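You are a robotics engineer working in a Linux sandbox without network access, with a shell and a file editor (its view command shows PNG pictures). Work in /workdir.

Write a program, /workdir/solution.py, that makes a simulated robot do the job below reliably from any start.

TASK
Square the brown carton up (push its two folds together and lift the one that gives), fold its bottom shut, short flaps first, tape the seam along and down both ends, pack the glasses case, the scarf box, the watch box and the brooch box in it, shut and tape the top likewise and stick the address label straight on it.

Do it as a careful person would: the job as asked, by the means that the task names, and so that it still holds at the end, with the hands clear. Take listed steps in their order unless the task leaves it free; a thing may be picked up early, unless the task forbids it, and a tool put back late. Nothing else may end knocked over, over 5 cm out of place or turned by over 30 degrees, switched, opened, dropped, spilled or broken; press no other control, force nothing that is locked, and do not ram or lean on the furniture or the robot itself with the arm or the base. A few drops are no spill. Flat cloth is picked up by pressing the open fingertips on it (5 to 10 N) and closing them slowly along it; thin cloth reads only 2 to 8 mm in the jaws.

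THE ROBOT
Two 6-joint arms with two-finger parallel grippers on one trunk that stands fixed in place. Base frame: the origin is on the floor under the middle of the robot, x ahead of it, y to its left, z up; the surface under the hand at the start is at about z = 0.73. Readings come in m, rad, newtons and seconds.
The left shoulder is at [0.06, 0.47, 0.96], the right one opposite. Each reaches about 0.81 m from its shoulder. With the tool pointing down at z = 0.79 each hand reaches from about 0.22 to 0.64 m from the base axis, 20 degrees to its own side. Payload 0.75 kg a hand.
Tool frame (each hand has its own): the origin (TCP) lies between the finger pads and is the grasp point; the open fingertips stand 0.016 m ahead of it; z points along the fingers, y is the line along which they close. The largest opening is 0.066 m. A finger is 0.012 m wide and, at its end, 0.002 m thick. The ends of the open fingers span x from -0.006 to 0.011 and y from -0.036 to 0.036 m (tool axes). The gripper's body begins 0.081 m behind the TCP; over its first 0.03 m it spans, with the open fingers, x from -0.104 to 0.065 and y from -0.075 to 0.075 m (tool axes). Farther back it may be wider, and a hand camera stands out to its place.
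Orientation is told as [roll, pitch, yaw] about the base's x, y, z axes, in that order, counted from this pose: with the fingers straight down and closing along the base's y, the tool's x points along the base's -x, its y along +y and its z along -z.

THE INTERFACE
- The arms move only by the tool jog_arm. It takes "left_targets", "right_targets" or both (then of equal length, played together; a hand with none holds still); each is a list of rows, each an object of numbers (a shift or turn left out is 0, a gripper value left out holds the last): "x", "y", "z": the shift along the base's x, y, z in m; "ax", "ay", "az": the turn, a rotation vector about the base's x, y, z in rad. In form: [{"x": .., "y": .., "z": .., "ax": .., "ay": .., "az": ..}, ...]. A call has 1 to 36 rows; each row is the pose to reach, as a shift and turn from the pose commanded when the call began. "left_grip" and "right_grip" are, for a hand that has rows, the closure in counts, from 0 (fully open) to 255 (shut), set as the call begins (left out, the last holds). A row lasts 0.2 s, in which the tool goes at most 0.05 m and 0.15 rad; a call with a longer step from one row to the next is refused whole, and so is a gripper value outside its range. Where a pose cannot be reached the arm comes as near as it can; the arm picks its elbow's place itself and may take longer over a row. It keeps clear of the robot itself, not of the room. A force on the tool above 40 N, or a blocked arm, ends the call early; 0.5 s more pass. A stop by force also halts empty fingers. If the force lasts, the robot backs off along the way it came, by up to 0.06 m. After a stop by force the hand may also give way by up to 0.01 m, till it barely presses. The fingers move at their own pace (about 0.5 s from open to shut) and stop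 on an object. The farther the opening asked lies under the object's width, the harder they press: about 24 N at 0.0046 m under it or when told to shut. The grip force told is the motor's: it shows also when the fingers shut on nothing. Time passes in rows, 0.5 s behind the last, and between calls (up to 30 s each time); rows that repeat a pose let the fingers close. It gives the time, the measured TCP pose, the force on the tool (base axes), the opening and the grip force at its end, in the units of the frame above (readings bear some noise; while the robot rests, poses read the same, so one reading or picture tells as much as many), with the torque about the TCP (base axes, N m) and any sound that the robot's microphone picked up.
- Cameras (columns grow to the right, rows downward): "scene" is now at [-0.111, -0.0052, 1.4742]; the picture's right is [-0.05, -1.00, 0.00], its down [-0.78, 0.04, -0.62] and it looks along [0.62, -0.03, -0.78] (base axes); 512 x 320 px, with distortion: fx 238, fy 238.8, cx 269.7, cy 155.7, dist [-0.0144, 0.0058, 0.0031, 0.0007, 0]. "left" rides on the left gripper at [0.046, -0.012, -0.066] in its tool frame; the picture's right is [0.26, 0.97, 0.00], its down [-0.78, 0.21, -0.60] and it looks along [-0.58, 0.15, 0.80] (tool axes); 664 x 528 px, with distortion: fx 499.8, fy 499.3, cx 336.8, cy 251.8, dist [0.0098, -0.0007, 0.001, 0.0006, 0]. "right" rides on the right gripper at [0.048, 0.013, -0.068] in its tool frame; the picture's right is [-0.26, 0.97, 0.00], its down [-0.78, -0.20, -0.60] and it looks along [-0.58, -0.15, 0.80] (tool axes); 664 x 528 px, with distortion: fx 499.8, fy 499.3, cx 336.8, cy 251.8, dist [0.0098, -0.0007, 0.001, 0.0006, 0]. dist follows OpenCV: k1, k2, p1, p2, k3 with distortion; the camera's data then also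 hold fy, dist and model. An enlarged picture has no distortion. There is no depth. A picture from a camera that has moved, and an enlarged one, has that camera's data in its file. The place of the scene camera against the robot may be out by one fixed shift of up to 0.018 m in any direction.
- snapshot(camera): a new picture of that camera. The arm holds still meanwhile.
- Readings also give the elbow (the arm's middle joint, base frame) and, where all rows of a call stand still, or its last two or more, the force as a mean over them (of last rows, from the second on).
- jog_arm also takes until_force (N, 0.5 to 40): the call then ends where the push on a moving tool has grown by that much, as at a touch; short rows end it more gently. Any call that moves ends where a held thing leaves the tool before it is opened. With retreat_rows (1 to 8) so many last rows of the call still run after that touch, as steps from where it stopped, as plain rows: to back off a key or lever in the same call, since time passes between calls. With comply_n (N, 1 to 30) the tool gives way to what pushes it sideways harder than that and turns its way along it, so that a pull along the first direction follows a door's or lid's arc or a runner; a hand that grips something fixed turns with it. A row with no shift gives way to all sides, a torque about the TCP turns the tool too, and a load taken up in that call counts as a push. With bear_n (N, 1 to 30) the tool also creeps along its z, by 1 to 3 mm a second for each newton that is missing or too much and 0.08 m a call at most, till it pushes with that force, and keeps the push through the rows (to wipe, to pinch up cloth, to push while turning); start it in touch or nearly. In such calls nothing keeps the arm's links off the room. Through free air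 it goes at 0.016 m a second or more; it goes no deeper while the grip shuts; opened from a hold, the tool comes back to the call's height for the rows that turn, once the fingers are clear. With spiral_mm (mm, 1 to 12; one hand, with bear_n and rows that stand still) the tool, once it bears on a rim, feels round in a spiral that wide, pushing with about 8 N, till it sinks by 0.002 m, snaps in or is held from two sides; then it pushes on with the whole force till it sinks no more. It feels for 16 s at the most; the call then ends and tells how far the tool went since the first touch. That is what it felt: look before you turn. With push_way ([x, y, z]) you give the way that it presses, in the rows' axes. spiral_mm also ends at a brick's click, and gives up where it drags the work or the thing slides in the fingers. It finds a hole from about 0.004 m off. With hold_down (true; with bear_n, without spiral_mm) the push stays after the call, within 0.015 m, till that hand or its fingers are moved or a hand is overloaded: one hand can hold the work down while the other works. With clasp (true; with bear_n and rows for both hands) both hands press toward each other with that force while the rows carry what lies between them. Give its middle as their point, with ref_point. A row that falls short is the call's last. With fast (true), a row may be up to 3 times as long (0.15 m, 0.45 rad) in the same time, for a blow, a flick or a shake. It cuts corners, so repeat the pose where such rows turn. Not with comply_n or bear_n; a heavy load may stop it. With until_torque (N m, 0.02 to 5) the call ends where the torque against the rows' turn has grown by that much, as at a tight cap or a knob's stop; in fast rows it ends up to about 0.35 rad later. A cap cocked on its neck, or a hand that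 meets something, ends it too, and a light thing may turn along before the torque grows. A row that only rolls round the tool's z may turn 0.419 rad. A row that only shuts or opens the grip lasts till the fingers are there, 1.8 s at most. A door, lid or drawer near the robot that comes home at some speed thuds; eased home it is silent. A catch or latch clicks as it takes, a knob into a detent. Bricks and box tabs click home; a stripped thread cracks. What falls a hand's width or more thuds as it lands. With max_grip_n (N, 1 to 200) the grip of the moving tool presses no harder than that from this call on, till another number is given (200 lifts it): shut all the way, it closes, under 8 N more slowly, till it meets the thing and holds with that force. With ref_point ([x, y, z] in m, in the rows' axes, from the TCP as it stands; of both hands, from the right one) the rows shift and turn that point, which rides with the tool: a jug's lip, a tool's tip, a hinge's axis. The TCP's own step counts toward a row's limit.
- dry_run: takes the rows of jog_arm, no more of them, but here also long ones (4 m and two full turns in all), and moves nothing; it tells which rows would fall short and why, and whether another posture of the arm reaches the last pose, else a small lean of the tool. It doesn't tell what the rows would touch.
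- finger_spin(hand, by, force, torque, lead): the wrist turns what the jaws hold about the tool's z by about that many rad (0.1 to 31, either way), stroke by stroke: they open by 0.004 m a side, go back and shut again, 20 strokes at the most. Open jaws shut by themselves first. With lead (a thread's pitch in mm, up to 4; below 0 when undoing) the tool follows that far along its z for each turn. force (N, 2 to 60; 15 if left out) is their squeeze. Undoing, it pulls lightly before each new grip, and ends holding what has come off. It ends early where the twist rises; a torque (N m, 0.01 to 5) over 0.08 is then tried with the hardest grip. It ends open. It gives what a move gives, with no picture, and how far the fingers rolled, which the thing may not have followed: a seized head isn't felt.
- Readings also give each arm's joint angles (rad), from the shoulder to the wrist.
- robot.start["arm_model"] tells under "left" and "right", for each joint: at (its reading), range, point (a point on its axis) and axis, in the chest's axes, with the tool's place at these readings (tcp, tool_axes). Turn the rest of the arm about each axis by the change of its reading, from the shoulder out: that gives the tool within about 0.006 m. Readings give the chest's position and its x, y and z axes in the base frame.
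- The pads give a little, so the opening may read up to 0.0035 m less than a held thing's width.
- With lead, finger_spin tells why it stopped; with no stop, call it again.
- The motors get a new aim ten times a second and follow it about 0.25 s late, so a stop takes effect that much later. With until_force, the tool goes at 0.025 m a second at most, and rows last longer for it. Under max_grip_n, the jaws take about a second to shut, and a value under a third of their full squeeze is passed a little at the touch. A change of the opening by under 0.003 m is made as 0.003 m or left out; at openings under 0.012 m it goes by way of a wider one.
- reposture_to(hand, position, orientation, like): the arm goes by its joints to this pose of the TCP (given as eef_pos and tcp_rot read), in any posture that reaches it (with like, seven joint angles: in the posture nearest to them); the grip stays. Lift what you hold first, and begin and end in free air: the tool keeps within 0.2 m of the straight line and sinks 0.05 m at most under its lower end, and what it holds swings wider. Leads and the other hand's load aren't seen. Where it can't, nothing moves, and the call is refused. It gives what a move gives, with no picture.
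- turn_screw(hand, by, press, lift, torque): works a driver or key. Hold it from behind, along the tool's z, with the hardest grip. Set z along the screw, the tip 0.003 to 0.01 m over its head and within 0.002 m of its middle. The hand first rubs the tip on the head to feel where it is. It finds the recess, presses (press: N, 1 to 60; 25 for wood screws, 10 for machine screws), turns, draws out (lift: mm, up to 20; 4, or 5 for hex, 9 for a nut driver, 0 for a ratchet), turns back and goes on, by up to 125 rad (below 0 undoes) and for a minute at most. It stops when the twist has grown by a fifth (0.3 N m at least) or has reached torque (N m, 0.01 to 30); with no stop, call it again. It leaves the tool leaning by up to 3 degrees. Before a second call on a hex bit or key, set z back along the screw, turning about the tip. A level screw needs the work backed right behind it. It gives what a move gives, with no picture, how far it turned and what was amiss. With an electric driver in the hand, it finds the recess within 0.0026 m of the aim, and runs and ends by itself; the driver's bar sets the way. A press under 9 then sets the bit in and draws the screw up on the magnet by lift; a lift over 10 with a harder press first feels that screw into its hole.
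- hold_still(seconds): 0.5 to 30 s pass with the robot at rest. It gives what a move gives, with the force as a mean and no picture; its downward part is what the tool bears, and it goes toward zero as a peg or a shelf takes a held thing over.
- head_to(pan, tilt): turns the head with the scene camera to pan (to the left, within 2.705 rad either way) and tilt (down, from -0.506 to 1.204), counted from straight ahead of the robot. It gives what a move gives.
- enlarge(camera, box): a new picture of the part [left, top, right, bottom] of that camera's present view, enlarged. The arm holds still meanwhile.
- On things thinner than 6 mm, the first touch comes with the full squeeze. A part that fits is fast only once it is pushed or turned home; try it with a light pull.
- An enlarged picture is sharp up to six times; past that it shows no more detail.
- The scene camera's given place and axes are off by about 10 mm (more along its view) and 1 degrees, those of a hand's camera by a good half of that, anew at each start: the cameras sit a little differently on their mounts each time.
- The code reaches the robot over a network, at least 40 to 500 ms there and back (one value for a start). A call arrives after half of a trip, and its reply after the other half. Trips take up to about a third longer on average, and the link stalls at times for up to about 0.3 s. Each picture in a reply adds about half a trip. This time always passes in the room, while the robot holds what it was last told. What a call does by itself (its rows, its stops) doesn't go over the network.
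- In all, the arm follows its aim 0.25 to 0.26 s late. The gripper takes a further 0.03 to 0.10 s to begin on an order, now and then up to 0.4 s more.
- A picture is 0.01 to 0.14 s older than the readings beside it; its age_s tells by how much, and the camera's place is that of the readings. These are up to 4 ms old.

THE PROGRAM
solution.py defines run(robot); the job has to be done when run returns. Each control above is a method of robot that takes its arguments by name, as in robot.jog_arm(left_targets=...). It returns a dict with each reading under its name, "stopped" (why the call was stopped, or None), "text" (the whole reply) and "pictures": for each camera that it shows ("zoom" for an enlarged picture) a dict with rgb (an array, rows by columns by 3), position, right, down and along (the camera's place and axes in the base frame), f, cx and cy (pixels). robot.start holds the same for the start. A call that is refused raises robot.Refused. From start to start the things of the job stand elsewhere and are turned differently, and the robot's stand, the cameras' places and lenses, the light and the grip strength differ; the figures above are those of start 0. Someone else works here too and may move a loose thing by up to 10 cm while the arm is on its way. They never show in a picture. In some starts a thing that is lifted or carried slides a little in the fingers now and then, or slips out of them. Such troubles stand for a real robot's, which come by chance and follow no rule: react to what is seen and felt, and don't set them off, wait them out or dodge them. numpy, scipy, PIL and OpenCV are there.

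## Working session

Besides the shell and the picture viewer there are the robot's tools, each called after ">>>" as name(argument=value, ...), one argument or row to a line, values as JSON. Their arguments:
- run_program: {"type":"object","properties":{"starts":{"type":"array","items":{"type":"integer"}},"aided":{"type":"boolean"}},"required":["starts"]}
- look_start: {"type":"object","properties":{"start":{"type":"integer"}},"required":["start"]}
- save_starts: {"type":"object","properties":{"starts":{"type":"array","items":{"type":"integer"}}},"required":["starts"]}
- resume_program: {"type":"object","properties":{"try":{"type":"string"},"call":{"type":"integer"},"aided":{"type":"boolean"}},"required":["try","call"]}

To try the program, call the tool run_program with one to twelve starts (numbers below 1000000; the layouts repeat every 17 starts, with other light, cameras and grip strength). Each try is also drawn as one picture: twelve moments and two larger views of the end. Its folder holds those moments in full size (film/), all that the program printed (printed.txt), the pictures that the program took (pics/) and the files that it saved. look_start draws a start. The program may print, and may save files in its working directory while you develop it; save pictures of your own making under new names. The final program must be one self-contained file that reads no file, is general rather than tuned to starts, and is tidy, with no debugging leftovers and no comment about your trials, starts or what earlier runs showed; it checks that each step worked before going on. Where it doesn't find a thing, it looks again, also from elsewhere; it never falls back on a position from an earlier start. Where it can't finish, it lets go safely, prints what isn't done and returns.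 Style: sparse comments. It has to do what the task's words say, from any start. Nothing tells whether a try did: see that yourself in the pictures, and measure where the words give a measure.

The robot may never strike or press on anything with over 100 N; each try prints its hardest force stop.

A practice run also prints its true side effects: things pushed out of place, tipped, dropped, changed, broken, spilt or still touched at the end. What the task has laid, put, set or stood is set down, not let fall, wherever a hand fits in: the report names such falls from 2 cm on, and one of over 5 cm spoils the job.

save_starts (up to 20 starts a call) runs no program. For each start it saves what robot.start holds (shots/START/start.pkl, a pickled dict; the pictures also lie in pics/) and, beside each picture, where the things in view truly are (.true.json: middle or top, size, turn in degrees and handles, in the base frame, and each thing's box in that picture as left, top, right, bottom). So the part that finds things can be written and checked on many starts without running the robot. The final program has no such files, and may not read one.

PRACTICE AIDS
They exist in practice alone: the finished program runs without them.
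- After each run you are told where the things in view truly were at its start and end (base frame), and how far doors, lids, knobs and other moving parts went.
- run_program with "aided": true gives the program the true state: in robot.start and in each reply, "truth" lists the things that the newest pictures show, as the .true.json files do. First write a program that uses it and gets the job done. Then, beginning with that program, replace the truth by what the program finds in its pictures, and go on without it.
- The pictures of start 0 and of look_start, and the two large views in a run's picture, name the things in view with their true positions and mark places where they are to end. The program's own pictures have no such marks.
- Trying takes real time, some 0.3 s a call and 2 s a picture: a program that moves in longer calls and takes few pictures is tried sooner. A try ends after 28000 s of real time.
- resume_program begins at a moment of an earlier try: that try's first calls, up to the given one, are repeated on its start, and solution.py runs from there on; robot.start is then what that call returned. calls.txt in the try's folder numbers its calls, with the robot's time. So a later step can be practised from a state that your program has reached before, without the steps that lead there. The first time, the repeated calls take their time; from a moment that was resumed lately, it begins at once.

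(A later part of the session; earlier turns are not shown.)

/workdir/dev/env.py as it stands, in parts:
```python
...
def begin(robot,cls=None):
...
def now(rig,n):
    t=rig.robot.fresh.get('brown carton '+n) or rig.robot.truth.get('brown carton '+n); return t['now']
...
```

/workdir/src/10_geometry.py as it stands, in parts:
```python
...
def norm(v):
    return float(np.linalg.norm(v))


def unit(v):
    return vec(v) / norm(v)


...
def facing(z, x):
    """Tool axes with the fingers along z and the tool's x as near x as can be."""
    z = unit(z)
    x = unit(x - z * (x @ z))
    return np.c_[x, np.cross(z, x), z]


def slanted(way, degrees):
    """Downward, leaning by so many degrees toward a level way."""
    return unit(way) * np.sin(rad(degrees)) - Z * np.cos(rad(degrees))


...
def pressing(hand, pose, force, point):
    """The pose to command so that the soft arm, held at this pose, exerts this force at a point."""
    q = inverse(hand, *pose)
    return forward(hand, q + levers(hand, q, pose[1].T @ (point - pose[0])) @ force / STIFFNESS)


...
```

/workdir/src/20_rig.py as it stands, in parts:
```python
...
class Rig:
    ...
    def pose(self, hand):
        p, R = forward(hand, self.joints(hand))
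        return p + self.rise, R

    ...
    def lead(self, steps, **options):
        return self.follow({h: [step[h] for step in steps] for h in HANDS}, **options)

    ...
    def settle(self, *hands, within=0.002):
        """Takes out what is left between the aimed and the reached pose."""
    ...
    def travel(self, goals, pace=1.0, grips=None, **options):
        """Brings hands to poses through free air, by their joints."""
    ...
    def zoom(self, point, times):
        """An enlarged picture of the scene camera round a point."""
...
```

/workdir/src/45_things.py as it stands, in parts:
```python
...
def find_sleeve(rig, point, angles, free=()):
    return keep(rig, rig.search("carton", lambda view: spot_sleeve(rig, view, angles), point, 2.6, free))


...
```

>>> run_program(
  starts=[1,7,13,4,9],
  aided=true,
)

```text
start 1: the program ran to its end; ended at 280 s after 130 calls; force stops 2, the hardest at 40 N; side effects: none; picture: runs/072_start1/film.png
truly, at the start (base frame, m): brown carton middle [0.437, -0.145, 0.732], turned -90.0 degrees; glasses case middle [0.403, 0.105, 0.748], turned -89.0 degrees; brown carton inside top [0.392, -0.145, 0.818], turned -90.0 degrees; scarf box middle [0.487, 0.105, 0.745], turned -92.0 degrees; watch box middle [0.303, 0.233, 0.75], turned -132.0 degrees; brooch box middle [0.282, 0.145, 0.744], turned -100.0 degrees; address label middle [0.6, 0.115, 0.805], turned -90.0 degrees; brown carton back bottom flap middle [0.343, -0.315, 0.742], turned to 0.0 degrees (shut 90.0, open 0.0); brown carton back wall middle [0.437, -0.315, 0.742], turned to 178.0 degrees (shut 90.0, open 0.0); brown carton front bottom flap middle [0.343, -0.145, 0.732], turned to 0.0 degrees (shut 90.0,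 open 0.0); brown carton left bottom flap middle [0.347, -0.11, 0.739], turned to 0.0 degrees (shut 90.0, open 0.0); brown carton left wall middle [0.437, -0.11, 0.739], turned to 2.0 degrees (shut 90.0, open 0.0); brown carton back top flap middle [0.531, -0.315, 0.742], turned to 0.0 degrees (shut 90.0, open 0.0); brown carton front top flap middle [0.531, -0.145, 0.732], turned to 0.0 degrees (shut 90.0, open 0.0); brown carton left top flap middle [0.527, -0.11, 0.739], turned to 0.0 degrees (shut 90.0, open 0.0); red tape gun middle [0.451, -0.566, 0.759], turned 10.0 degrees
truly, at the end (base frame, m): brown carton middle [0.471, -0.123, 0.732], turned -89.0 degrees; glasses case middle [0.401, 0.11, 0.748], turned -90.0 degrees; scarf box middle [0.485, 0.109, 0.745], turned -92.0 degrees; watch box middle [0.303, 0.233, 0.75], turned -132.0 degrees; brooch box middle [0.282, 0.145, 0.744], turned -100.0 degrees; address label middle [0.6, 0.115, 0.805], turned -90.0 degrees; battery pack middle [0.342, 0.49, 0.753], turned -86.0 degrees; purple turntable middle [0.332, 0.655, 0.739], turned -90.0 degrees; red tape gun middle [0.451, -0.566, 0.759], turned 10.0 degrees; side rail middle [0.517, 0.512, 0.747], turned -90.0 degrees; side rail middle [0.517, 0.462, 0.747], turned -90.0 degrees; light bar middle [0.517, 0.411, 0.752], turned 0.0 degrees; bar rest middle [0.517, 0.4, 0.736], turned -90.0 degrees; light bar middle [0.517, 0.359, 0.752], turned 0.0 degrees; orange t-shirt middle [0.54, -0.809, 0.76], its own corners (two of the hem, then the upper outer ends) [[0.554, -0.843, 0.737], [0.557, -0.816, 0.731], [0.625, -0.751, 0.731], [0.439, -0.837, 0.731]], the middle of its top edge [0.522, -0.765, 0.732], 21% lying open; phone bridge middle [0.517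, 0.295, 0.747], turned -90.0 degrees
truly, parts that move: brown carton back bottom flap turns from 90 (shut) to 0 (open) degrees: 0 at the start, 0 to 0.5 on the way, 0.4 at the end; brown carton back wall turns from 90 (shut) to 0 (open) degrees: 178 at the start, 45 to 178 on the way, 86.9 at the end; brown carton front bottom flap turns from 90 (shut) to 0 (open) degrees: 0 at the start, -0.3 to 1.4 on the way, 1.4 at the end; brown carton left bottom flap turns from 90 (shut) to 0 (open) degrees: 0 at the start, 0 to 0.5 on the way, 0.3 at the end; brown carton left wall turns from 90 (shut) to 0 (open) degrees: 2 at the start, 2 to 135 on the way, 93.1 at the end; brown carton back top flap turns from 90 (shut) to 0 (open) degrees: 0 at the start, -8.1 to 0.7 on the way, -1.2 at the end; brown carton front top flap turns from 90 (shut) to 0 (open) degrees: 0 at the start, -0.1 to 0.3 on the way, 0.1 at the end; brown carton left top flap turns from 90 (shut) to 0 (open) degrees: 0 at the start, 0 to 12.2 on the way, 1.3 at the end
   fit [ 0.434 -0.142] 90 2 [0.977 0.908]
   fit [ 0.435 -0.142] 89 2 [0.978 0.909]
MARK take_stock cpu 10 call 47 t=98.5
   fit [ 0.435 -0.141] 89 2 [0.979 0.908]
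raised:  wall 2 B 0 -0 -0 0 T 0 ? 0 0
span 0.4270682351618529
Squaring again: the folds do not give
   [58]>> stopped in row 5 (left hand): the force on the tool passed its limit at 40 N (the readings are from after the stop); the commanded pose is now the measured one
   fit [ 0.435 -0.119] 90 2 [0.979 0.91 ]
sleeve: c=[0. 0. 0.] long=[1. 0. 0.] up=[0. 0. 1.] wall ? B ? ? ? ? T ? ? ? ?
   fit [ 0.435 -0.119] 90 2 [0.974 0.816]
dragged:  wall 2 B 0 -0 0 0 T 0 ? 0 0
   fit [ 0.469 -0.131] 91 2 [0.975 0.854]
sleeve:  wall 2 B 0 -0 0 0 T 0 ? 0 0
   fit [ 0.469 -0.131] 90 2 [0.979 0.91 ]
raised:  wall 2 B 0 -0 0 0 T 0 ? 0 0
span 0.4273923254623557
Squaring again: the folds do not give
   [87]>> stopped in row 5 (left hand): the force on the tool passed its limit at 40 N (the readings are from after the stop); the commanded pose is now the measured one
   fit [ 0.466 -0.109] 91 2 [0.979 0.911]
sleeve: c=[0. 0. 0.] long=[1. 0. 0.] up=[0. 0. 1.] wall ? B ? ? ? ? T ? ? ? ?
   fit [ 0.466 -0.11 ] 91 2 [0.975 0.826]
dragged:  wall 2 B 0 -0 0 0 T 0 ? 0 0
   fit [ 0.474 -0.134] 92 2 [0.975 0.836]
sleeve:  wall 2 B 0 -0 0 0 T 0 ? 0 0
   fit [ 0.474 -0.133] 92 2 [0.979 0.91 ]
raised:  wall 44 B 0 -0 0 0 T 0 ? 0 0
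span 0.40060737123980306
up: c=[ 0.477 -0.141  0.824] long=[-0.06  1.    0.07] up=[ 1.    0.06 -0.  ] wall 86 B 0 -0 ? 0 T 0 ? 0 0
overbent:  wall 135 B ? -0 1 0 T ? 0 0 -8
   [119] miss carton #1 [0.82  0.857]
   [120] miss carton #2 [0.828 0.871]
   [122] miss carton #3 [0.826 0.869]
   [123] miss carton #4 [0.831 0.872]
   [126] miss carton #5 [0.873 0.273]
   [129] miss carton #6 [0.867 0.384]
FAILED in square_up the carton is not seen as it should be ['square_up:131', 'find_sleeve:239', '_s:111', 'search:309']
failed: c=[0. 0. 0.] long=[1. 0. 0.] up=[0. 0. 1.] wall ? B ? ? ? ? T ? ? ? ?

start 7: the program ran to its end; ended at 190 s after 102 calls; force stops 0; side effects: none; picture: runs/072_start7/film.png
truly, at the start (base frame, m): glasses case middle [0.357, 0.092, 0.748], turned -89.0 degrees; brown carton inside top [0.258, -0.192, 0.818], turned -76.0 degrees; scarf box middle [0.433, 0.111, 0.745], turned -85.0 degrees; watch box middle [0.274, 0.158, 0.75], turned 4.0 degrees; brooch box middle [0.34, 0.301, 0.744], turned -82.0 degrees; address label middle [0.531, 0.078, 0.805], turned -76.0 degrees; brown carton left top flap middle [0.38, -0.126, 0.739], turned to 0.0 degrees (shut 90.0, open 0.0); brown carton front top flap middle [0.392, -0.159, 0.732], turned to 0.0 degrees (shut 90.0, open 0.0); brown carton left wall middle [0.293, -0.148, 0.739], turned to 2.0 degrees (shut 90.0, open 0.0); label feeder middle [0.556, 0.084, 0.767], turned -76.0 degrees; phone bridge middle [0.467, 0.295, 0.747], turned -90.0 degrees; brown carton back top flap middle [0.433, -0.324, 0.742], turned to 0.0 degrees (shut 90.0, open 0.0); brown carton left bottom flap middle [0.205, -0.169, 0.739], turned to 0.0 degrees (shut 90.0, open 0.0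); brown carton back wall middle [0.342, -0.347, 0.742], turned to 178.0 degrees (shut 90.0, open 0.0); brown carton front bottom flap middle [0.21, -0.204, 0.732], turned to 0.0 degrees (shut 90.0, open 0.0); light bar middle [0.467, 0.359, 0.752], turned 0.0 degrees
truly, at the end (base frame, m): brown carton middle [0.347, -0.119, 0.732], turned -79.0 degrees; glasses case middle [0.366, 0.119, 0.748], turned -78.0 degrees; brown carton inside top [0.304, -0.128, 0.818], turned -79.0 degrees; scarf box middle [0.433, 0.113, 0.745], turned -85.0 degrees; watch box middle [0.274, 0.158, 0.75], turned 4.0 degrees; brooch box middle [0.34, 0.301, 0.744], turned -82.0 degrees; address label middle [0.531, 0.078, 0.805], turned -76.0 degrees; brown carton right wall middle [0.37, -0.235, 0.819], turned to 92.7 degrees (shut 90.0, open 0.0); brown carton right top flap middle [0.458, -0.217, 0.818], turned to 0.0 degrees (shut 90.0, open 0.0); brown carton right bottom flap middle [0.282, -0.252, 0.818], turned to 0.0 degrees (shut 90.0, open 0.0); brown carton back wall middle [0.346, -0.111, 0.905], turned to 87.3 degrees (shut 90.0, open 0.0); brown carton back top flap middle [0.438, -0.093, 0.905], turned to 0.4 degrees (shut 90.0, open 0.0); brown carton back bottom flap middle [0.254, -0.129, 0.905], turned to 0.1 degrees (shut 90.0, open 0.0); brown carton left wall middle [0.323, 0.004, 0.819], turned to 92.7 degrees (shut 90.0, open 0.0); brown carton left bottom flap middle [0.235, -0.014, 0.819], turned to 1.3 degrees (shut 90.0, open 0.0); brown carton left top flap middle [0.411, 0.021, 0.819], turned to 1.3 degrees (shut 90.0, open 0.0)
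truly, parts that move: brown carton left top flap turns from 90 (shut) to 0 (open) degrees: 0 at the start, 0 to 1.3 on the way, 1.3 at the end; brown carton front top flap turns from 90 (shut) to 0 (open) degrees: 0 at the start, 0 to 0.1 on the way, 0.1 at the end; brown carton left wall turns from 90 (shut) to 0 (open) degrees: 2 at the start, 2 to 135 on the way, 92.7 at the end; brown carton back top flap turns from 90 (shut) to 0 (open) degrees: 0 at the start, 0 to 0.4 on the way, 0.4 at the end; brown carton left bottom flap turns from 90 (shut) to 0 (open) degrees: 0 at the start, 0 to 1.3 on the way, 1.3 at the end; brown carton back wall turns from 90 (shut) to 0 (open) degrees: 178 at the start, 45 to 178 on the way, 87.3 at the end; brown carton front bottom flap turns from 90 (shut) to 0 (open) degrees: 0 at the start, 0 to 0.1 on the way, 0.1 at the end; brown carton back bottom flap turns from 90 (shut) to 0 (open) degrees: 0 at the start, 0 to 0.4 on the way, 0.1 at the end
   fit [ 0.306 -0.181] 104 2 [0.985 0.541]
   [42] miss watch box #1 [0.891 0.539]
   fit [ 0.305 -0.181] 104 2 [0.985 0.659]
MARK take_stock cpu 11 call 48 t=83.3
   fit [ 0.305 -0.181] 103 2 [0.981 0.553]
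dragged:  wall 2 B 0 ? 0 0 T 0 ? 0 0
   fit [ 0.354 -0.131] 104 2 [0.98  0.781]
sleeve:  wall 2 B 0 ? 0 0 T 0 ? 0 0
   fit [ 0.353 -0.131] 105 2 [0.986 0.772]
raised:  wall 2 B 0 ? 0 0 T 0 ? 0 0
span 0.4275285053880135
Squaring again: the folds do not give
   [67]>> stopped in row 5 (left hand): the arm was blocked (hand on something outside); the commanded pose is now the measured one
   fit [ 0.347 -0.109] 104 2 [0.988 0.767]
sleeve: c=[0. 0. 0.] long=[1. 0. 0.] up=[0. 0. 1.] wall ? B ? ? ? ? T ? ? ? ?
   fit [ 0.346 -0.109] 104 2 [0.983 0.669]
dragged:  wall 2 B 0 ? 0 0 T 0 ? 0 0
   fit [ 0.347 -0.123] 104 2 [0.98  0.672]
sleeve:  wall 2 B 0 ? 0 0 T 0 ? 0 0
   fit [ 0.345 -0.123] 105 2 [0.986 0.761]
raised:  wall 44 B 0 0 0 0 T 0 ? 0 0
span 0.4001974665285637
up: c=[ 0.346 -0.133  0.827] long=[-0.25  0.96  0.11] up=[ 0.97  0.25 -0.  ] wall 87 B 0 0 0 0 T 0 ? 0 0
overbent:  wall 135 B ? 0 0 0 T ? 0 0 0
   fit [ 0.351 -0.119] 101 94 [0.985 0.605]
sleeve: c=[ 0.346 -0.115  0.819] long=[-0.19  0.98 -0.01] up=[ 0.98  0.19 -0.  ] wall 93 B 1 0 ? 0 T 1 0 ? 0
MARK square_up cpu 15 call 102 t=189.5

start 13: the program ran to its end; ended at 244 s after 145 calls; force stops 2, the hardest at 40 N; side effects: none; picture: runs/072_start13/film.png
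truly, at the start (base frame, m): brown carton middle [0.479, -0.192, 0.732], turned -76.0 degrees; glasses case middle [0.482, 0.044, 0.748], turned -85.0 degrees; brown carton inside top [0.436, -0.203, 0.818], turned -76.0 degrees; scarf box middle [0.558, 0.075, 0.745], turned -90.0 degrees; watch box middle [0.37, 0.037, 0.75], turned 113.0 degrees; brooch box middle [0.414, 0.268, 0.744], turned 5.0 degrees; address label middle [0.659, 0.137, 0.805], turned -87.0 degrees; purple turntable middle [0.382, 0.655, 0.739], turned -90.0 degrees; brown carton left bottom flap middle [0.383, -0.18, 0.739], turned to 0.0 degrees (shut 90.0, open 0.0); brown carton front bottom flap middle [0.388, -0.215, 0.732], turned to 0.0 degrees (shut 90.0, open 0.0); slotted post middle [0.467, 0.89, 0.817], turned -90.0 degrees; brown carton left wall middle [0.47, -0.158, 0.739], turned to 2.0 degrees (shut 90.0, open 0.0); battery pack middle [0.392, 0.49, 0.753], turned -86.0 degrees; brown carton back bottom flap middle [0.43, -0.38, 0.742], turned to 0.0 degrees (shut 90.0, open 0.0); brown carton back wall middle [0.521, -0.356, 0.742], turned to 178.0 degrees (shut 90.0, open 0.0); brown carton left top flap middle [0.557, -0.136, 0.739], turned to 0.0 degrees (shut 90.0, open 0.0)
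truly, at the end (base frame, m): brown carton middle [0.456, -0.138, 0.732], turned -76.0 degrees; glasses case middle [0.496, 0.108, 0.748], turned -78.0 degrees; brown carton inside top [0.413, -0.149, 0.818], turned -76.0 degrees; scarf box middle [0.563, 0.102, 0.745], turned -89.0 degrees; watch box middle [0.367, 0.049, 0.75], turned 115.0 degrees; brooch box middle [0.414, 0.268, 0.744], turned 5.0 degrees; address label middle [0.659, 0.137, 0.805], turned -87.0 degrees; brown carton right wall middle [0.484, -0.252, 0.819], turned to 93.0 degrees (shut 90.0, open 0.0); brown carton right top flap middle [0.571, -0.231, 0.818], turned to 0.0 degrees (shut 90.0, open 0.0); brown carton right bottom flap middle [0.396, -0.274, 0.818], turned to -0.0 degrees (shut 90.0, open 0.0); brown carton back wall middle [0.454, -0.129, 0.905], turned to 87.0 degrees (shut 90.0, open 0.0); brown carton back top flap middle [0.545, -0.107, 0.905], turned to -0.1 degrees (shut 90.0, open 0.0); brown carton back bottom flap middle [0.363, -0.152, 0.905], turned to 0.5 degrees (shut 90.0, open 0.0); brown carton left wall middle [0.426, -0.016, 0.818], turned to 93.0 degrees (shut 90.0, open 0.0); brown carton left bottom flap middle [0.339, -0.037, 0.818], turned to 0.2 degrees (shut 90.0, open 0.0); brown carton left top flap middle [0.514, 0.005, 0.819], turned to 1.3 degrees (shut 90.0, open 0.0)
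truly, parts that move: brown carton left bottom flap turns from 90 (shut) to 0 (open) degrees: 0 at the start, 0 to 0.4 on the way, 0.2 at the end; brown carton front bottom flap turns from 90 (shut) to 0 (open) degrees: 0 at the start, -0.1 to 0.7 on the way, 0.7 at the end; brown carton left wall turns from 90 (shut) to 0 (open) degrees: 2 at the start, 2 to 135 on the way, 93 at the end; brown carton back bottom flap turns from 90 (shut) to 0 (open) degrees: 0 at the start, 0 to 0.7 on the way, 0.5 at the end; brown carton back wall turns from 90 (shut) to 0 (open) degrees: 178 at the start, 45 to 178 on the way, 87 at the end; brown carton left top flap turns from 90 (shut) to 0 (open) degrees: 0 at the start, 0 to 1.3 on the way, 1.3 at the end; brown carton right bottom flap turns from 90 (shut) to 0 (open) degrees: -0 at the start, -0 to -0 on the way, -0 at the end; brown carton front top flap turns from 90 (shut) to 0 (open) degrees: 0 at the start, 0 to 0.2 on the way, 0 at the end
   fit [ 0.482 -0.191] 104 2 [0.973 0.925]
   [44] miss address label #1 [0.957 0.5  ]
   fit [ 0.483 -0.193] 104 2 [0.975 0.924]
MARK take_stock cpu 12 call 48 t=82.4
   fit [ 0.484 -0.193] 104 2 [0.978 0.838]
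dragged:  wall 2 B 0 ? 0 0 T 0 ? 0 -0
   fit [ 0.485 -0.178] 104 2 [0.978 0.838]
sleeve:  wall 2 B 0 ? 0 0 T 0 ? 0 -0
   fit [ 0.485 -0.177] 104 2 [0.98  0.845]
dragged:  wall 2 B 0 ? 0 0 T 0 ? 0 -0
   fit [ 0.482 -0.176] 104 2 [0.978 0.846]
sleeve:  wall 2 B 0 ? 0 0 T 0 ? 0 -0
   fit [ 0.482 -0.175] 104 2 [0.979 0.844]
dragged:  wall 2 B 0 ? 0 0 T 0 ? 0 -0
   fit [ 0.479 -0.171] 105 2 [0.979 0.842]
sleeve:  wall 2 B 0 ? 0 0 T 0 ? 0 -0
   fit [ 0.479 -0.17 ] 105 2 [0.976 0.906]
raised:  wall 2 B 0 -0 ? 0 T 0 ? 0 -0
span 0.425420626904707
Squaring again: the folds do not give
   [84]>> stopped in row 5 (left hand): the force on the tool passed its limit at 40 N (the readings are from after the stop); the commanded pose is now the measured one
   fit [ 0.467 -0.157] 105 2 [0.981 0.925]
sleeve: c=[0. 0. 0.] long=[1. 0. 0.] up=[0. 0. 1.] wall ? B ? ? ? 0 T ? ? ? ?
   fit [ 0.466 -0.156] 105 2 [0.982 0.91 ]
raised:  wall 2 B 0 ? 0 0 T 0 ? 0 0
span 0.42681347997914676
Squaring again: the folds do not give
   [102]>> stopped in row 5 (left hand): the arm was blocked (hand on something outside); the commanded pose is now the measured one
   fit [ 0.459 -0.141] 105 2 [0.983 0.922]
sleeve: c=[0. 0. 0.] long=[1. 0. 0.] up=[0. 0. 1.] wall ? B ? ? ? ? T ? ? ? ?
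   fit [ 0.458 -0.141] 105 2 [0.984 0.914]
   [117]>> stopped in row 13 (left hand): the force on the tool passed its limit at 40 N (the readings are from after the stop); the commanded pose is now the measured one
Squaring again: stopped in row 13 (left hand): the force on the tool passed its limit at 40 N (the readings are from after the stop); the commanded pose is now the measured one
   fit [ 0.458 -0.14 ] 105 2 [0.983 0.922]
sleeve: c=[0. 0. 0.] long=[1. 0. 0.] up=[0. 0. 1.] wall ? B ? ? ? ? T ? ? ? ?
   fit [ 0.458 -0.14 ] 105 2 [0.985 0.912]
raised:  wall 44 B 0 -0 0 0 T 0 ? 0 0
span 0.39999031888710307
up: c=[ 0.457 -0.148  0.817] long=[-0.26  0.96  0.04] up=[ 0.97  0.26 -0.  ] wall 84 B 0 -0 ? 0 T 0 ? 0 0
overbent:  wall 135 B ? -0 1 0 T ? 0 0 -0
   fit [ 0.461 -0.14 ] 103 95 [0.971 0.878]
sleeve: c=[ 0.455 -0.133  0.818] long=[-0.24  0.97 -0.01] up=[ 0.97  0.24 -0.  ] wall 93 B 0 -0 ? 0 T 1 0 ? -0
MARK square_up cpu 13 call 145 t=243.9

start 4: the program ran to its end; ended at 272 s after 167 calls; force stops 5, the hardest at 42 N; side effects: none; picture: runs/072_start4/film.png
truly, at the start (base frame, m): brown carton middle [0.379, -0.094, 0.732], turned -95.0 degrees; glasses case middle [0.4, 0.134, 0.748], turned -91.0 degrees; brown carton inside top [0.335, -0.09, 0.818], turned -95.0 degrees; scarf box middle [0.497, 0.223, 0.745], turned 97.0 degrees; watch box middle [0.313, 0.092, 0.75], turned -47.0 degrees; brooch box middle [0.367, 0.29, 0.744], turned 105.0 degrees; address label middle [0.609, 0.095, 0.805], turned -60.0 degrees; brown carton front bottom flap middle [0.286, -0.085, 0.732], turned to 0.0 degrees (shut 90.0, open 0.0); brown carton left bottom flap middle [0.293, -0.051, 0.739], turned to 0.0 degrees (shut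 90.0, open 0.0); brown carton left wall middle [0.382, -0.059, 0.739], turned to 2.0 degrees (shut 90.0, open 0.0); brown carton back bottom flap middle [0.269, -0.255, 0.742], turned to 0.0 degrees (shut 90.0, open 0.0); brown carton back wall middle [0.363, -0.264, 0.742], turned to 178.0 degrees (shut 90.0, open 0.0); phone bridge middle [0.517, 0.345, 0.747], turned -90.0 degrees; brown carton front top flap middle [0.472, -0.103, 0.732], turned to 0.0 degrees (shut 90.0, open 0.0); brown carton left top flap middle [0.472, -0.068, 0.739], turned to 0.0 degrees (shut 90.0, open 0.0); brown carton back top flap middle [0.456, -0.272, 0.742], turned to 0.0 degrees (shut 90.0, open 0.0)
truly, at the end (base frame, m): brown carton middle [0.425, -0.1, 0.732], turned -95.0 degrees; glasses case middle [0.427, 0.095, 0.748], turned -97.0 degrees; brown carton inside top [0.381, -0.095, 0.818], turned -95.0 degrees; scarf box middle [0.497, 0.223, 0.745], turned 97.0 degrees; watch box middle [0.312, 0.108, 0.75], turned -46.0 degrees; brooch box middle [0.367, 0.29, 0.744], turned 105.0 degrees; address label middle [0.609, 0.095, 0.805], turned -60.0 degrees; battery pack middle [0.342, 0.54, 0.753], turned -86.0 degrees; side rail middle [0.517, 0.512, 0.747], turned -90.0 degrees; light bar middle [0.517, 0.461, 0.752], turned 0.0 degrees; side rail middle [0.517, 0.562, 0.747], turned -90.0 degrees; purple turntable middle [0.332, 0.705, 0.739], turned -90.0 degrees; light bar middle [0.517, 0.409, 0.752], turned 0.0 degrees; bar rest middle [0.517, 0.45, 0.736], turned -90.0 degrees; phone bridge middle [0.517, 0.345, 0.747], turned -90.0 degrees; orange t-shirt middle [0.54, -0.759, 0.76], its own corners (two of the hem, then the upper outer ends) [[0.553, -0.793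, 0.737], [0.557, -0.766, 0.731], [0.625, -0.701, 0.731], [0.439, -0.787, 0.731]], the middle of its top edge [0.522, -0.715, 0.732], 21% lying open
truly, parts that move: brown carton front bottom flap turns from 90 (shut) to 0 (open) degrees: 0 at the start, 0 to 0.4 on the way, 0.2 at the end; brown carton left bottom flap turns from 90 (shut) to 0 (open) degrees: 0 at the start, -0.6 to 1 on the way, 0.9 at the end; brown carton left wall turns from 90 (shut) to 0 (open) degrees: 2 at the start, 2 to 85.8 on the way, 21.1 at the end; brown carton back bottom flap turns from 90 (shut) to 0 (open) degrees: 0 at the start, -0.1 to 0.1 on the way, 0.1 at the end; brown carton back wall turns from 90 (shut) to 0 (open) degrees: 178 at the start, 94.2 to 178 on the way, 158.9 at the end; brown carton front top flap turns from 90 (shut) to 0 (open) degrees: 0 at the start, 0 to 0.2 on the way, 0 at the end; brown carton left top flap turns from 90 (shut) to 0 (open) degrees: 0 at the start, 0 to 0.3 on the way, 0.3 at the end; brown carton back top flap turns from 90 (shut) to 0 (open) degrees: 0 at the start, 0 to 0.6 on the way, 0.4 at the end
 the measured one
Squaring again: stopped in row 2 (left hand): the force on the tool passed its limit at 42 N (the readings are from after the stop); the commanded pose is now the measured one
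   fit [ 0.424 -0.063] 90 18 [0.971 0.849]
sleeve: c=[0. 0. 0.] long=[1. 0. 0.] up=[0. 0. 1.] wall ? B ? ? ? ? T ? ? ? ?
   fit [ 0.424 -0.063] 90 18 [0.969 0.847]
   [118]>> stopped in row 2 (left hand): the force on the tool passed its limit at 40 N (the readings are from after the stop); the commanded pose is now the measured one
Squaring again: stopped in row 2 (left hand): the force on the tool passed its limit at 40 N (the readings are from after the stop); the commanded pose is now the measured one
   fit [ 0.429 -0.073] 88 17 [0.969 0.851]
sleeve: c=[0. 0. 0.] long=[1. 0. 0.] up=[0. 0. 1.] wall ? B ? ? ? ? T ? ? ? ?
   fit [ 0.428 -0.072] 88 18 [0.968 0.847]
   [131]>> stopped in row 2 (left hand): the force on the tool passed its limit at 40 N (the readings are from after the stop); the commanded pose is now the measured one
Squaring again: stopped in row 2 (left hand): the force on the tool passed its limit at 40 N (the readings are from after the stop); the commanded pose is now the measured one
   fit [ 0.43  -0.082] 88 17 [0.969 0.852]
sleeve: c=[0. 0. 0.] long=[1. 0. 0.] up=[0. 0. 1.] wall ? B ? ? ? ? T ? ? ? ?
   fit [ 0.431 -0.082] 87 17 [0.968 0.849]
   [144]>> stopped in row 2 (left hand): the force on the tool passed its limit at 40 N (the readings are from after the stop); the commanded pose is now the measured one
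Squaring again: stopped in row 2 (left hand): the force on the tool passed its limit at 40 N (the readings are from after the stop); the commanded pose is now the measured one
   fit [ 0.433 -0.092] 87 16 [0.968 0.859]
sleeve: c=[0. 0. 0.] long=[1. 0. 0.] up=[0. 0. 1.] wall ? B ? ? ? ? T ? ? ? ?
   fit [ 0.434 -0.092] 87 16 [0.965 0.856]
   [157]>> stopped in row 2 (left hand): the force on the tool passed its limit at 40 N (the readings are from after the stop); the commanded pose is now the measured one
Squaring again: stopped in row 2 (left hand): the force on the tool passed its limit at 40 N (the readings are from after the stop); the commanded pose is now the measured one
   fit [ 0.434 -0.101] 86 16 [0.966 0.858]
sleeve: c=[0. 0. 0.] long=[1. 0. 0.] up=[0. 0. 1.] wall ? B ? ? ? ? T ? ? ? ?
FAILED in square_up the carton does not open ['square_up:133']
failed: c=[0. 0. 0.] long=[1. 0. 0.] up=[0. 0. 1.] wall ? B ? ? ? ? T ? ? ? ?

start 9: the program ran to its end; ended at 335 s after 176 calls; force stops 2, the hardest at 53 N; side effects: none; picture: runs/072_start9/film.png
truly, at the start (base frame, m): brown carton middle [0.421, -0.106, 0.732], turned -63.0 degrees; glasses case middle [0.422, 0.194, 0.748], turned -94.0 degrees; brown carton inside top [0.381, -0.126, 0.818], turned -63.0 degrees; scarf box middle [0.526, 0.178, 0.745], turned 94.0 degrees; watch box middle [0.317, 0.079, 0.75], turned 25.0 degrees; brooch box middle [0.319, 0.221, 0.744], turned -66.0 degrees; address label middle [0.616, 0.109, 0.805], turned -83.0 degrees; brown carton left bottom flap middle [0.325, -0.115, 0.739], turned to 0.0 degrees (shut 90.0, open 0.0); brown carton front bottom flap middle [0.338, -0.148, 0.732], turned to 0.0 degrees (shut 90.0, open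 0.0); brown carton left wall middle [0.405, -0.074, 0.739], turned to 2.0 degrees (shut 90.0, open 0.0); brown carton back bottom flap middle [0.414, -0.3, 0.742], turned to 0.0 degrees (shut 90.0, open 0.0); brown carton back wall middle [0.498, -0.257, 0.742], turned to 178.0 degrees (shut 90.0, open 0.0); brown carton left top flap middle [0.486, -0.034, 0.739], turned to 0.0 degrees (shut 90.0, open 0.0); brown carton front top flap middle [0.505, -0.063, 0.732], turned to 0.0 degrees (shut 90.0, open 0.0); brown carton back top flap middle [0.582, -0.215, 0.742], turned to 0.0 degrees (shut 90.0, open 0.0); phone bridge middle [0.517, 0.345, 0.747], turned -90.0 degrees
truly, at the end (base frame, m): brown carton middle [0.435, -0.081, 0.732], turned -64.0 degrees; glasses case middle [0.422, 0.194, 0.748], turned -94.0 degrees; brown carton inside top [0.395, -0.101, 0.818], turned -64.0 degrees; scarf box middle [0.526, 0.178, 0.745], turned 94.0 degrees; watch box middle [0.312, 0.084, 0.75], turned 26.0 degrees; brooch box middle [0.319, 0.221, 0.744], turned -66.0 degrees; address label middle [0.616, 0.109, 0.805], turned -83.0 degrees; battery pack middle [0.342, 0.54, 0.753], turned -86.0 degrees; side rail middle [0.517, 0.512, 0.747], turned -90.0 degrees; light bar middle [0.517, 0.461, 0.752], turned 0.0 degrees; side rail middle [0.517, 0.562, 0.747], turned -90.0 degrees; light bar middle [0.517, 0.409, 0.752], turned 0.0 degrees; bar rest middle [0.517, 0.45, 0.736], turned -90.0 degrees; purple turntable middle [0.332, 0.705, 0.739], turned -90.0 degrees; orange t-shirt middle [0.54, -0.759, 0.76], its own corners (two of the hem, then the upper outer ends) [[0.553, -0.793, 0.737], [0.557, -0.766, 0.731], [0.625, -0.701, 0.731], [0.439, -0.787,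 0.731]], the middle of its top edge [0.522, -0.715, 0.732], 21% lying open; phone bridge middle [0.517, 0.345, 0.747], turned -90.0 degrees
truly, parts that move: brown carton left bottom flap turns from 90 (shut) to 0 (open) degrees: 0 at the start, 0 to 0.3 on the way, 0.2 at the end; brown carton front bottom flap turns from 90 (shut) to 0 (open) degrees: 0 at the start, -0.3 to 0.2 on the way, 0.1 at the end; brown carton left wall turns from 90 (shut) to 0 (open) degrees: 2 at the start, 2 to 5.3 on the way, 2 at the end; brown carton back bottom flap turns from 90 (shut) to 0 (open) degrees: 0 at the start, 0 to 0.6 on the way, 0.3 at the end; brown carton back wall turns from 90 (shut) to 0 (open) degrees: 178 at the start, 174.7 to 178 on the way, 178 at the end; brown carton left top flap turns from 90 (shut) to 0 (open) degrees: 0 at the start, 0 to 0.4 on the way, 0.1 at the end; brown carton front top flap turns from 90 (shut) to 0 (open) degrees: 0 at the start, -0.1 to 0.2 on the way, 0.2 at the end; brown carton back top flap turns from 90 (shut) to 0 (open) degrees: 0 at the start, 0 to 0.5 on the way, 0.2 at the end
 ? 0 0 T 0 ? 0 0
   fit [ 0.441 -0.068] 119 2 [0.983 0.896]
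   [98]>> stopped in row 15 (left hand): the force on the tool passed its limit at 47 N (the readings are from after the stop); the commanded pose is now the measured one
Squaring again: stopped in row 15 (left hand): the force on the tool passed its limit at 47 N (the readings are from after the stop); the commanded pose is now the measured one
   fit [ 0.441 -0.069] 118 2 [0.979 0.923]
sleeve: c=[0. 0. 0.] long=[1. 0. 0.] up=[0. 0. 1.] wall ? B ? ? ? ? T ? ? ? ?
   fit [ 0.439 -0.068] 118 2 [0.983 0.899]
   [115]>> stopped in row 17 (left hand): the force on the tool passed its limit at 53 N (the readings are from after the stop); the commanded pose is now the measured one
Squaring again: stopped in row 17 (left hand): the force on the tool passed its limit at 53 N (the readings are from after the stop); the commanded pose is now the measured one
   fit [ 0.439 -0.072] 117 2 [0.979 0.924]
sleeve: c=[0. 0. 0.] long=[1. 0. 0.] up=[0. 0. 1.] wall ? B ? ? ? ? T ? ? ? ?
   fit [ 0.437 -0.07 ] 117 2 [0.984 0.895]
   [132]>> stopped in row 17 (right hand): the arm was blocked (hand on something outside); the commanded pose is now the measured one
Squaring again: stopped in row 17 (right hand): the arm was blocked (hand on something outside); the commanded pose is now the measured one
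   fit [ 0.435 -0.073] 116 2 [0.979 0.922]
sleeve: c=[0. 0. 0.] long=[1. 0. 0.] up=[0. 0. 1.] wall ? B ? ? ? ? T ? ? ? ?
   fit [ 0.435 -0.073] 117 2 [0.983 0.898]
   [149]>> stopped in row 17 (right hand): the arm was blocked (hand on something outside); the commanded pose is now the measured one
Squaring again: stopped in row 17 (right hand): the arm was blocked (hand on something outside); the commanded pose is now the measured one
   fit [ 0.433 -0.075] 116 2 [0.979 0.923]
sleeve: c=[0. 0. 0.] long=[1. 0. 0.] up=[0. 0. 1.] wall ? B ? ? ? ? T ? ? ? ?
   fit [ 0.433 -0.074] 116 2 [0.984 0.898]
   [166]>> stopped in row 17 (right hand): the arm was blocked (hand on something outside); the commanded pose is now the measured one
Squaring again: stopped in row 17 (right hand): the arm was blocked (hand on something outside); the commanded pose is now the measured one
   fit [ 0.429 -0.078] 116 2 [0.981 0.923]
sleeve: c=[0. 0. 0.] long=[1. 0. 0.] up=[0. 0. 1.] wall ? B ? ? ? ? T ? ? ? ?
FAILED in square_up the carton does not open ['square_up:133']
failed: c=[0. 0. 0.] long=[1. 0. 0.] up=[0. 0. 1.] wall ? B ? ? ? ? T ? ? ? ?
```

```bash
cd /workdir && cat > dev/sq.py <<'EOF'
from env import *
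import env
def wall(rig,s):
    rig.zoom(s.middle,3); F=rig.robot.fresh
    t=F.get('brown carton left wall') or F.get('brown carton right wall'); return t['now'] if t else 180-F['brown carton back wall']['now']
def L(s,kind,tilt,push=0,press=0,clear=0,above=0):
    z=slanted(-s.left,tilt); point=s.middle+s.left*(LONG/2+clear)+Z*above
    if kind=='side': R=facing(z,-s.left); p=point+Z*.0095*np.sin(rad(tilt))-R@vec(.009,0,.0155)
    elif kind=='face': R=facing(z,-s.axis); p=point+s.left*.0015+Z*.0007-R@vec(.004,0,.0155)
    else:
        R=facing(z,-s.axis); p=point+Z*.0007-R@vec(.004,.033*np.sign(R[:,1]@s.left),.0155)
    return pressing('left',(p,R),-s.left*push-Z*press,point)
def Rr(s,lean,dz,angle,push=0,clear=0,above=0):
    left,a=s.left,rad(angle); corner=s.middle-left*(LONG/2+clear)+SHORT*(Z*np.sin(a)-left*np.cos(a))+Z*(BOARD+above)
    R=facing(slanted(-left,lean),left)
    return pressing('right',(corner+Z*dz-R@vec(.009,0,.0155),R),unit(s.middle+left*LONG/2-corner)*push,corner)
def trial(rig,s,kind,tilt,above,press,lean,dz):
    l=lambda *a,**k:L(s,kind,tilt,*a,**k); r=lambda *a,**k:Rr(s,lean,dz,*a,**k)
    rig.travel({"left": l(clear=0.008, above=.04), "right": r(2, clear=0.008, above=.04)}, grips={"left": dict(side=.012,face=0,inner=FULL)[kind], "right": 0.03})
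    rig.lead([{"left": l(clear=0.006, above=.006), "right": r(2, clear=0.006, above=.004)}],speed=.015); rig.settle(*HANDS,within=.0008)
    rig.lead([{"left": l(0,press/3,clear=0.004, above=above), "right": r(2, clear=0.004)}],speed=.005,rest=1)
    zl=lambda:(rig.pose('left')[0]-l()[0])[2]*1000
    o=f'{kind} {tilt} above {above} press {press} | lean {lean} dz {dz}: z {zl():.1f} {(rig.pose("right")[0]-r(2)[0])[2]*1000:.1f}'; z=[]
    for f,a in ((3,2),(5,5),(7,5),(9,5),(11,5),(13,5),(16,5)):
        try: rig.lead([{'left':l(f,press,above=above),'right':r(a,f)}],speed=.008,rest=1)
        except Failed: o+=' STOP'; break
        w=wall(rig,s); z.append(zl())
        if w>2.8: break
    print(o,f'-> {f}N w{w} Fr{-vec(rig.now["right_force"])@s.left:.0f} Fl{norm(rig.now["left_force"]):.0f} z',vec(z).round(1),f'up {(rig.robot.fresh.get("brown carton",{}).get("centre",[0,0,0])[2]-.732)*1000:.0f}')
    rig.lead([{'left':l(2,0,above=above),'right':r(2,2)},{'left':l(clear=.006,above=.003),'right':r(2,clear=.006)},{'left':l(clear=.01,above=.04),'right':r(2,clear=.01,above=.04)}],speed=.01)
    rig.showfit=0
    return find_sleeve(rig,s.centre,[FLAT],HANDS)
def run(robot,T):
    rig=begin(robot); rig.verbose=0
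    s=rig.things['carton']
    for a in T: s=trial(rig,s,*a)
EOF
cat > dev/step.py <<'EOF'
import sq
def run(robot): sq.run(robot,[('side',21,0,3,-5,-.006),('side',16,0,3,-5,-.006),('side',26,0,3,-5,-.006),('face',28,0,3,-5,-.006),('inner',18,0,3,-5,-.006),('inner',18,.002,0,-5,-.006),
 ('side',21,0,3,-22,0),('face',28,0,3,-22,0),('inner',18,0,3,-22,0),('side',21,0,3,-22,.0015),('side',21,0,3,-22,-.0015),('side',5,0,3,-22,0)])
EOF
```

```text
(no output)
```

>>> resume_program(
  try="072_start1",
  call=47,
  aided=true,
)

```text
start 1: the program ran to its end; ended at 308 s after 151 calls; force stops 1, the hardest at 52 N; side effects: tape gun is still touched; picture: runs/073_start1/film.png
truly, at the start (base frame, m): brown carton middle [0.437, -0.145, 0.732], turned -90.0 degrees; glasses case middle [0.403, 0.105, 0.748], turned -89.0 degrees; brown carton inside top [0.392, -0.145, 0.818], turned -90.0 degrees; scarf box middle [0.487, 0.105, 0.745], turned -92.0 degrees; watch box middle [0.303, 0.233, 0.75], turned -132.0 degrees; brooch box middle [0.282, 0.145, 0.744], turned -100.0 degrees; address label middle [0.6, 0.115, 0.805], turned -90.0 degrees; brown carton back bottom flap middle [0.343, -0.315, 0.742], turned to 0.0 degrees (shut 90.0, open 0.0); brown carton back wall middle [0.437, -0.315, 0.742], turned to 178.0 degrees (shut 90.0, open 0.0); brown carton front bottom flap middle [0.343, -0.145, 0.732], turned to 0.0 degrees (shut 90.0, open 0.0); brown carton left bottom flap middle [0.347, -0.11, 0.739], turned to 0.0 degrees (shut 90.0, open 0.0); brown carton left wall middle [0.437, -0.11, 0.739], turned to 2.0 degrees (shut 90.0, open 0.0); brown carton back top flap middle [0.531, -0.315, 0.742], turned to 0.0 degrees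 (shut 90.0, open 0.0); brown carton front top flap middle [0.531, -0.145, 0.732], turned to 0.0 degrees (shut 90.0, open 0.0); brown carton left top flap middle [0.527, -0.11, 0.739], turned to 0.0 degrees (shut 90.0, open 0.0); red tape gun middle [0.451, -0.566, 0.759], turned 10.0 degrees
truly, at the end (base frame, m): brown carton middle [0.422, -0.213, 0.732], turned -78.0 degrees; glasses case middle [0.403, 0.105, 0.748], turned -89.0 degrees; brown carton inside top [0.378, -0.222, 0.818], turned -78.0 degrees; scarf box middle [0.487, 0.105, 0.745], turned -92.0 degrees; watch box middle [0.303, 0.233, 0.75], turned -132.0 degrees; brooch box middle [0.282, 0.145, 0.744], turned -100.0 degrees; address label middle [0.6, 0.115, 0.805], turned -90.0 degrees; red tape gun middle [0.459, -0.563, 0.762], turned 8.0 degrees; brown carton left wall middle [0.415, -0.179, 0.739], turned to 2.0 degrees (shut 90.0, open 0.0); brown carton left bottom flap middle [0.327, -0.197, 0.739], turned to 0.1 degrees (shut 90.0, open 0.0); brown carton left top flap middle [0.503, -0.161, 0.739], turned to 0.1 degrees (shut 90.0, open 0.0); brown carton right top flap middle [0.551, -0.396, 0.735], turned to 0.2 degrees (shut 90.0, open 0.0); brown carton back wall middle [0.456, -0.379, 0.742], turned to 178.0 degrees (shut 90.0, open 0.0); brown carton right bottom flap middle [0.375, -0.432, 0.735], turned to 0.0 degrees (shut 90.0, open 0.0); brown carton front bottom flap middle [0.33, -0.232, 0.732], turned to 0.1 degrees (shut 90.0, open 0.0); brown carton front top flap middle [0.514, -0.194, 0.732], turned to 0.3 degrees (shut 90.0, open 0.0)
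truly, parts that move: brown carton back bottom flap turns from 90 (shut) to 0 (open) degrees: 0 at the start, 0 to 0 on the way, 0 at the end; brown carton back wall turns from 90 (shut) to 0 (open) degrees: 178 at the start, 172.3 to 178 on the way, 178 at the end; brown carton front bottom flap turns from 90 (shut) to 0 (open) degrees: 0 at the start, 0 to 0.2 on the way, 0.1 at the end; brown carton left bottom flap turns from 90 (shut) to 0 (open) degrees: 0 at the start, 0 to 0.1 on the way, 0.1 at the end; brown carton left wall turns from 90 (shut) to 0 (open) degrees: 2 at the start, 2 to 7.7 on the way, 2 at the end; brown carton back top flap turns from 90 (shut) to 0 (open) degrees: 0 at the start, 0 to 0 on the way, 0 at the end; brown carton front top flap turns from 90 (shut) to 0 (open) degrees: 0 at the start, 0 to 0.3 on the way, 0.3 at the end; brown carton left top flap turns from 90 (shut) to 0 (open) degrees: 0 at the start, 0 to 0.1 on the way, 0.1 at the end
resumed, mismatch 0.2
side 21 above 0 press 3 | lean -5 dz -0.006: z -0.6 0.9 -> 9N w5.2 Fr14 Fl11 z [0.2 0.4 0.7 2. ] up 1
side 16 above 0 press 3 | lean -5 dz -0.006: z -0.3 -1.1 -> 7N w4.2 Fr10 Fl11 z [-0.3 -0.4 -0.7] up 0
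side 26 above 0 press 3 | lean -5 dz -0.006: z 0.1 -0.5 -> 7N w4.8 Fr10 Fl11 z [0.1 1.3 0.3] up 1
face 28 above 0 press 3 | lean -5 dz -0.006: z -1.2 0.2 -> 11N w5.2 Fr17 Fl14 z [-0.9  0.2 -0.7  0.   0.4] up 1
inner 18 above 0 press 3 | lean -5 dz -0.006: z 0.1 0.3 -> 13N w7.7 Fr20 Fl24 z [-0.9  0.2  1.9  7.2  6.7 10.5] up 4
inner 18 above 0.002 press 0 | lean -5 dz -0.006: z -0.8 2.1 -> 13N w7.2 Fr20 Fl19 z [ 0.2  6.2 14.8 11.   8.1 10.4] up 4
side 21 above 0 press 3 | lean -22 dz 0: z 0.7 0.4 -> 7N w4.6 Fr10 Fl13 z [ 0.7 -0.   0.4] up 0
face 28 above 0 press 3 | lean -22 dz 0: z -0.7 -0.7 -> 7N w4.4 Fr9 Fl12 z [-0.4 -0.3  0.1] up 0
inner 18 above 0 press 3 | lean -22 dz 0: z -0.7 1.9 -> 16N w2.0 Fr-0 Fl6 z [-1.   1.6  0.8  3.6  8.8 12.7 24.9] up 0
   [198]>> stopped in row 3 (right hand): the force on the tool passed its limit at 52 N (the readings are from after the stop); the commanded pose is now the measured one
FAILED stopped in row 3 (right hand): the force on the tool passed its limit at 52 N (the readings are from after the stop); the commanded pose is now the measured one
```

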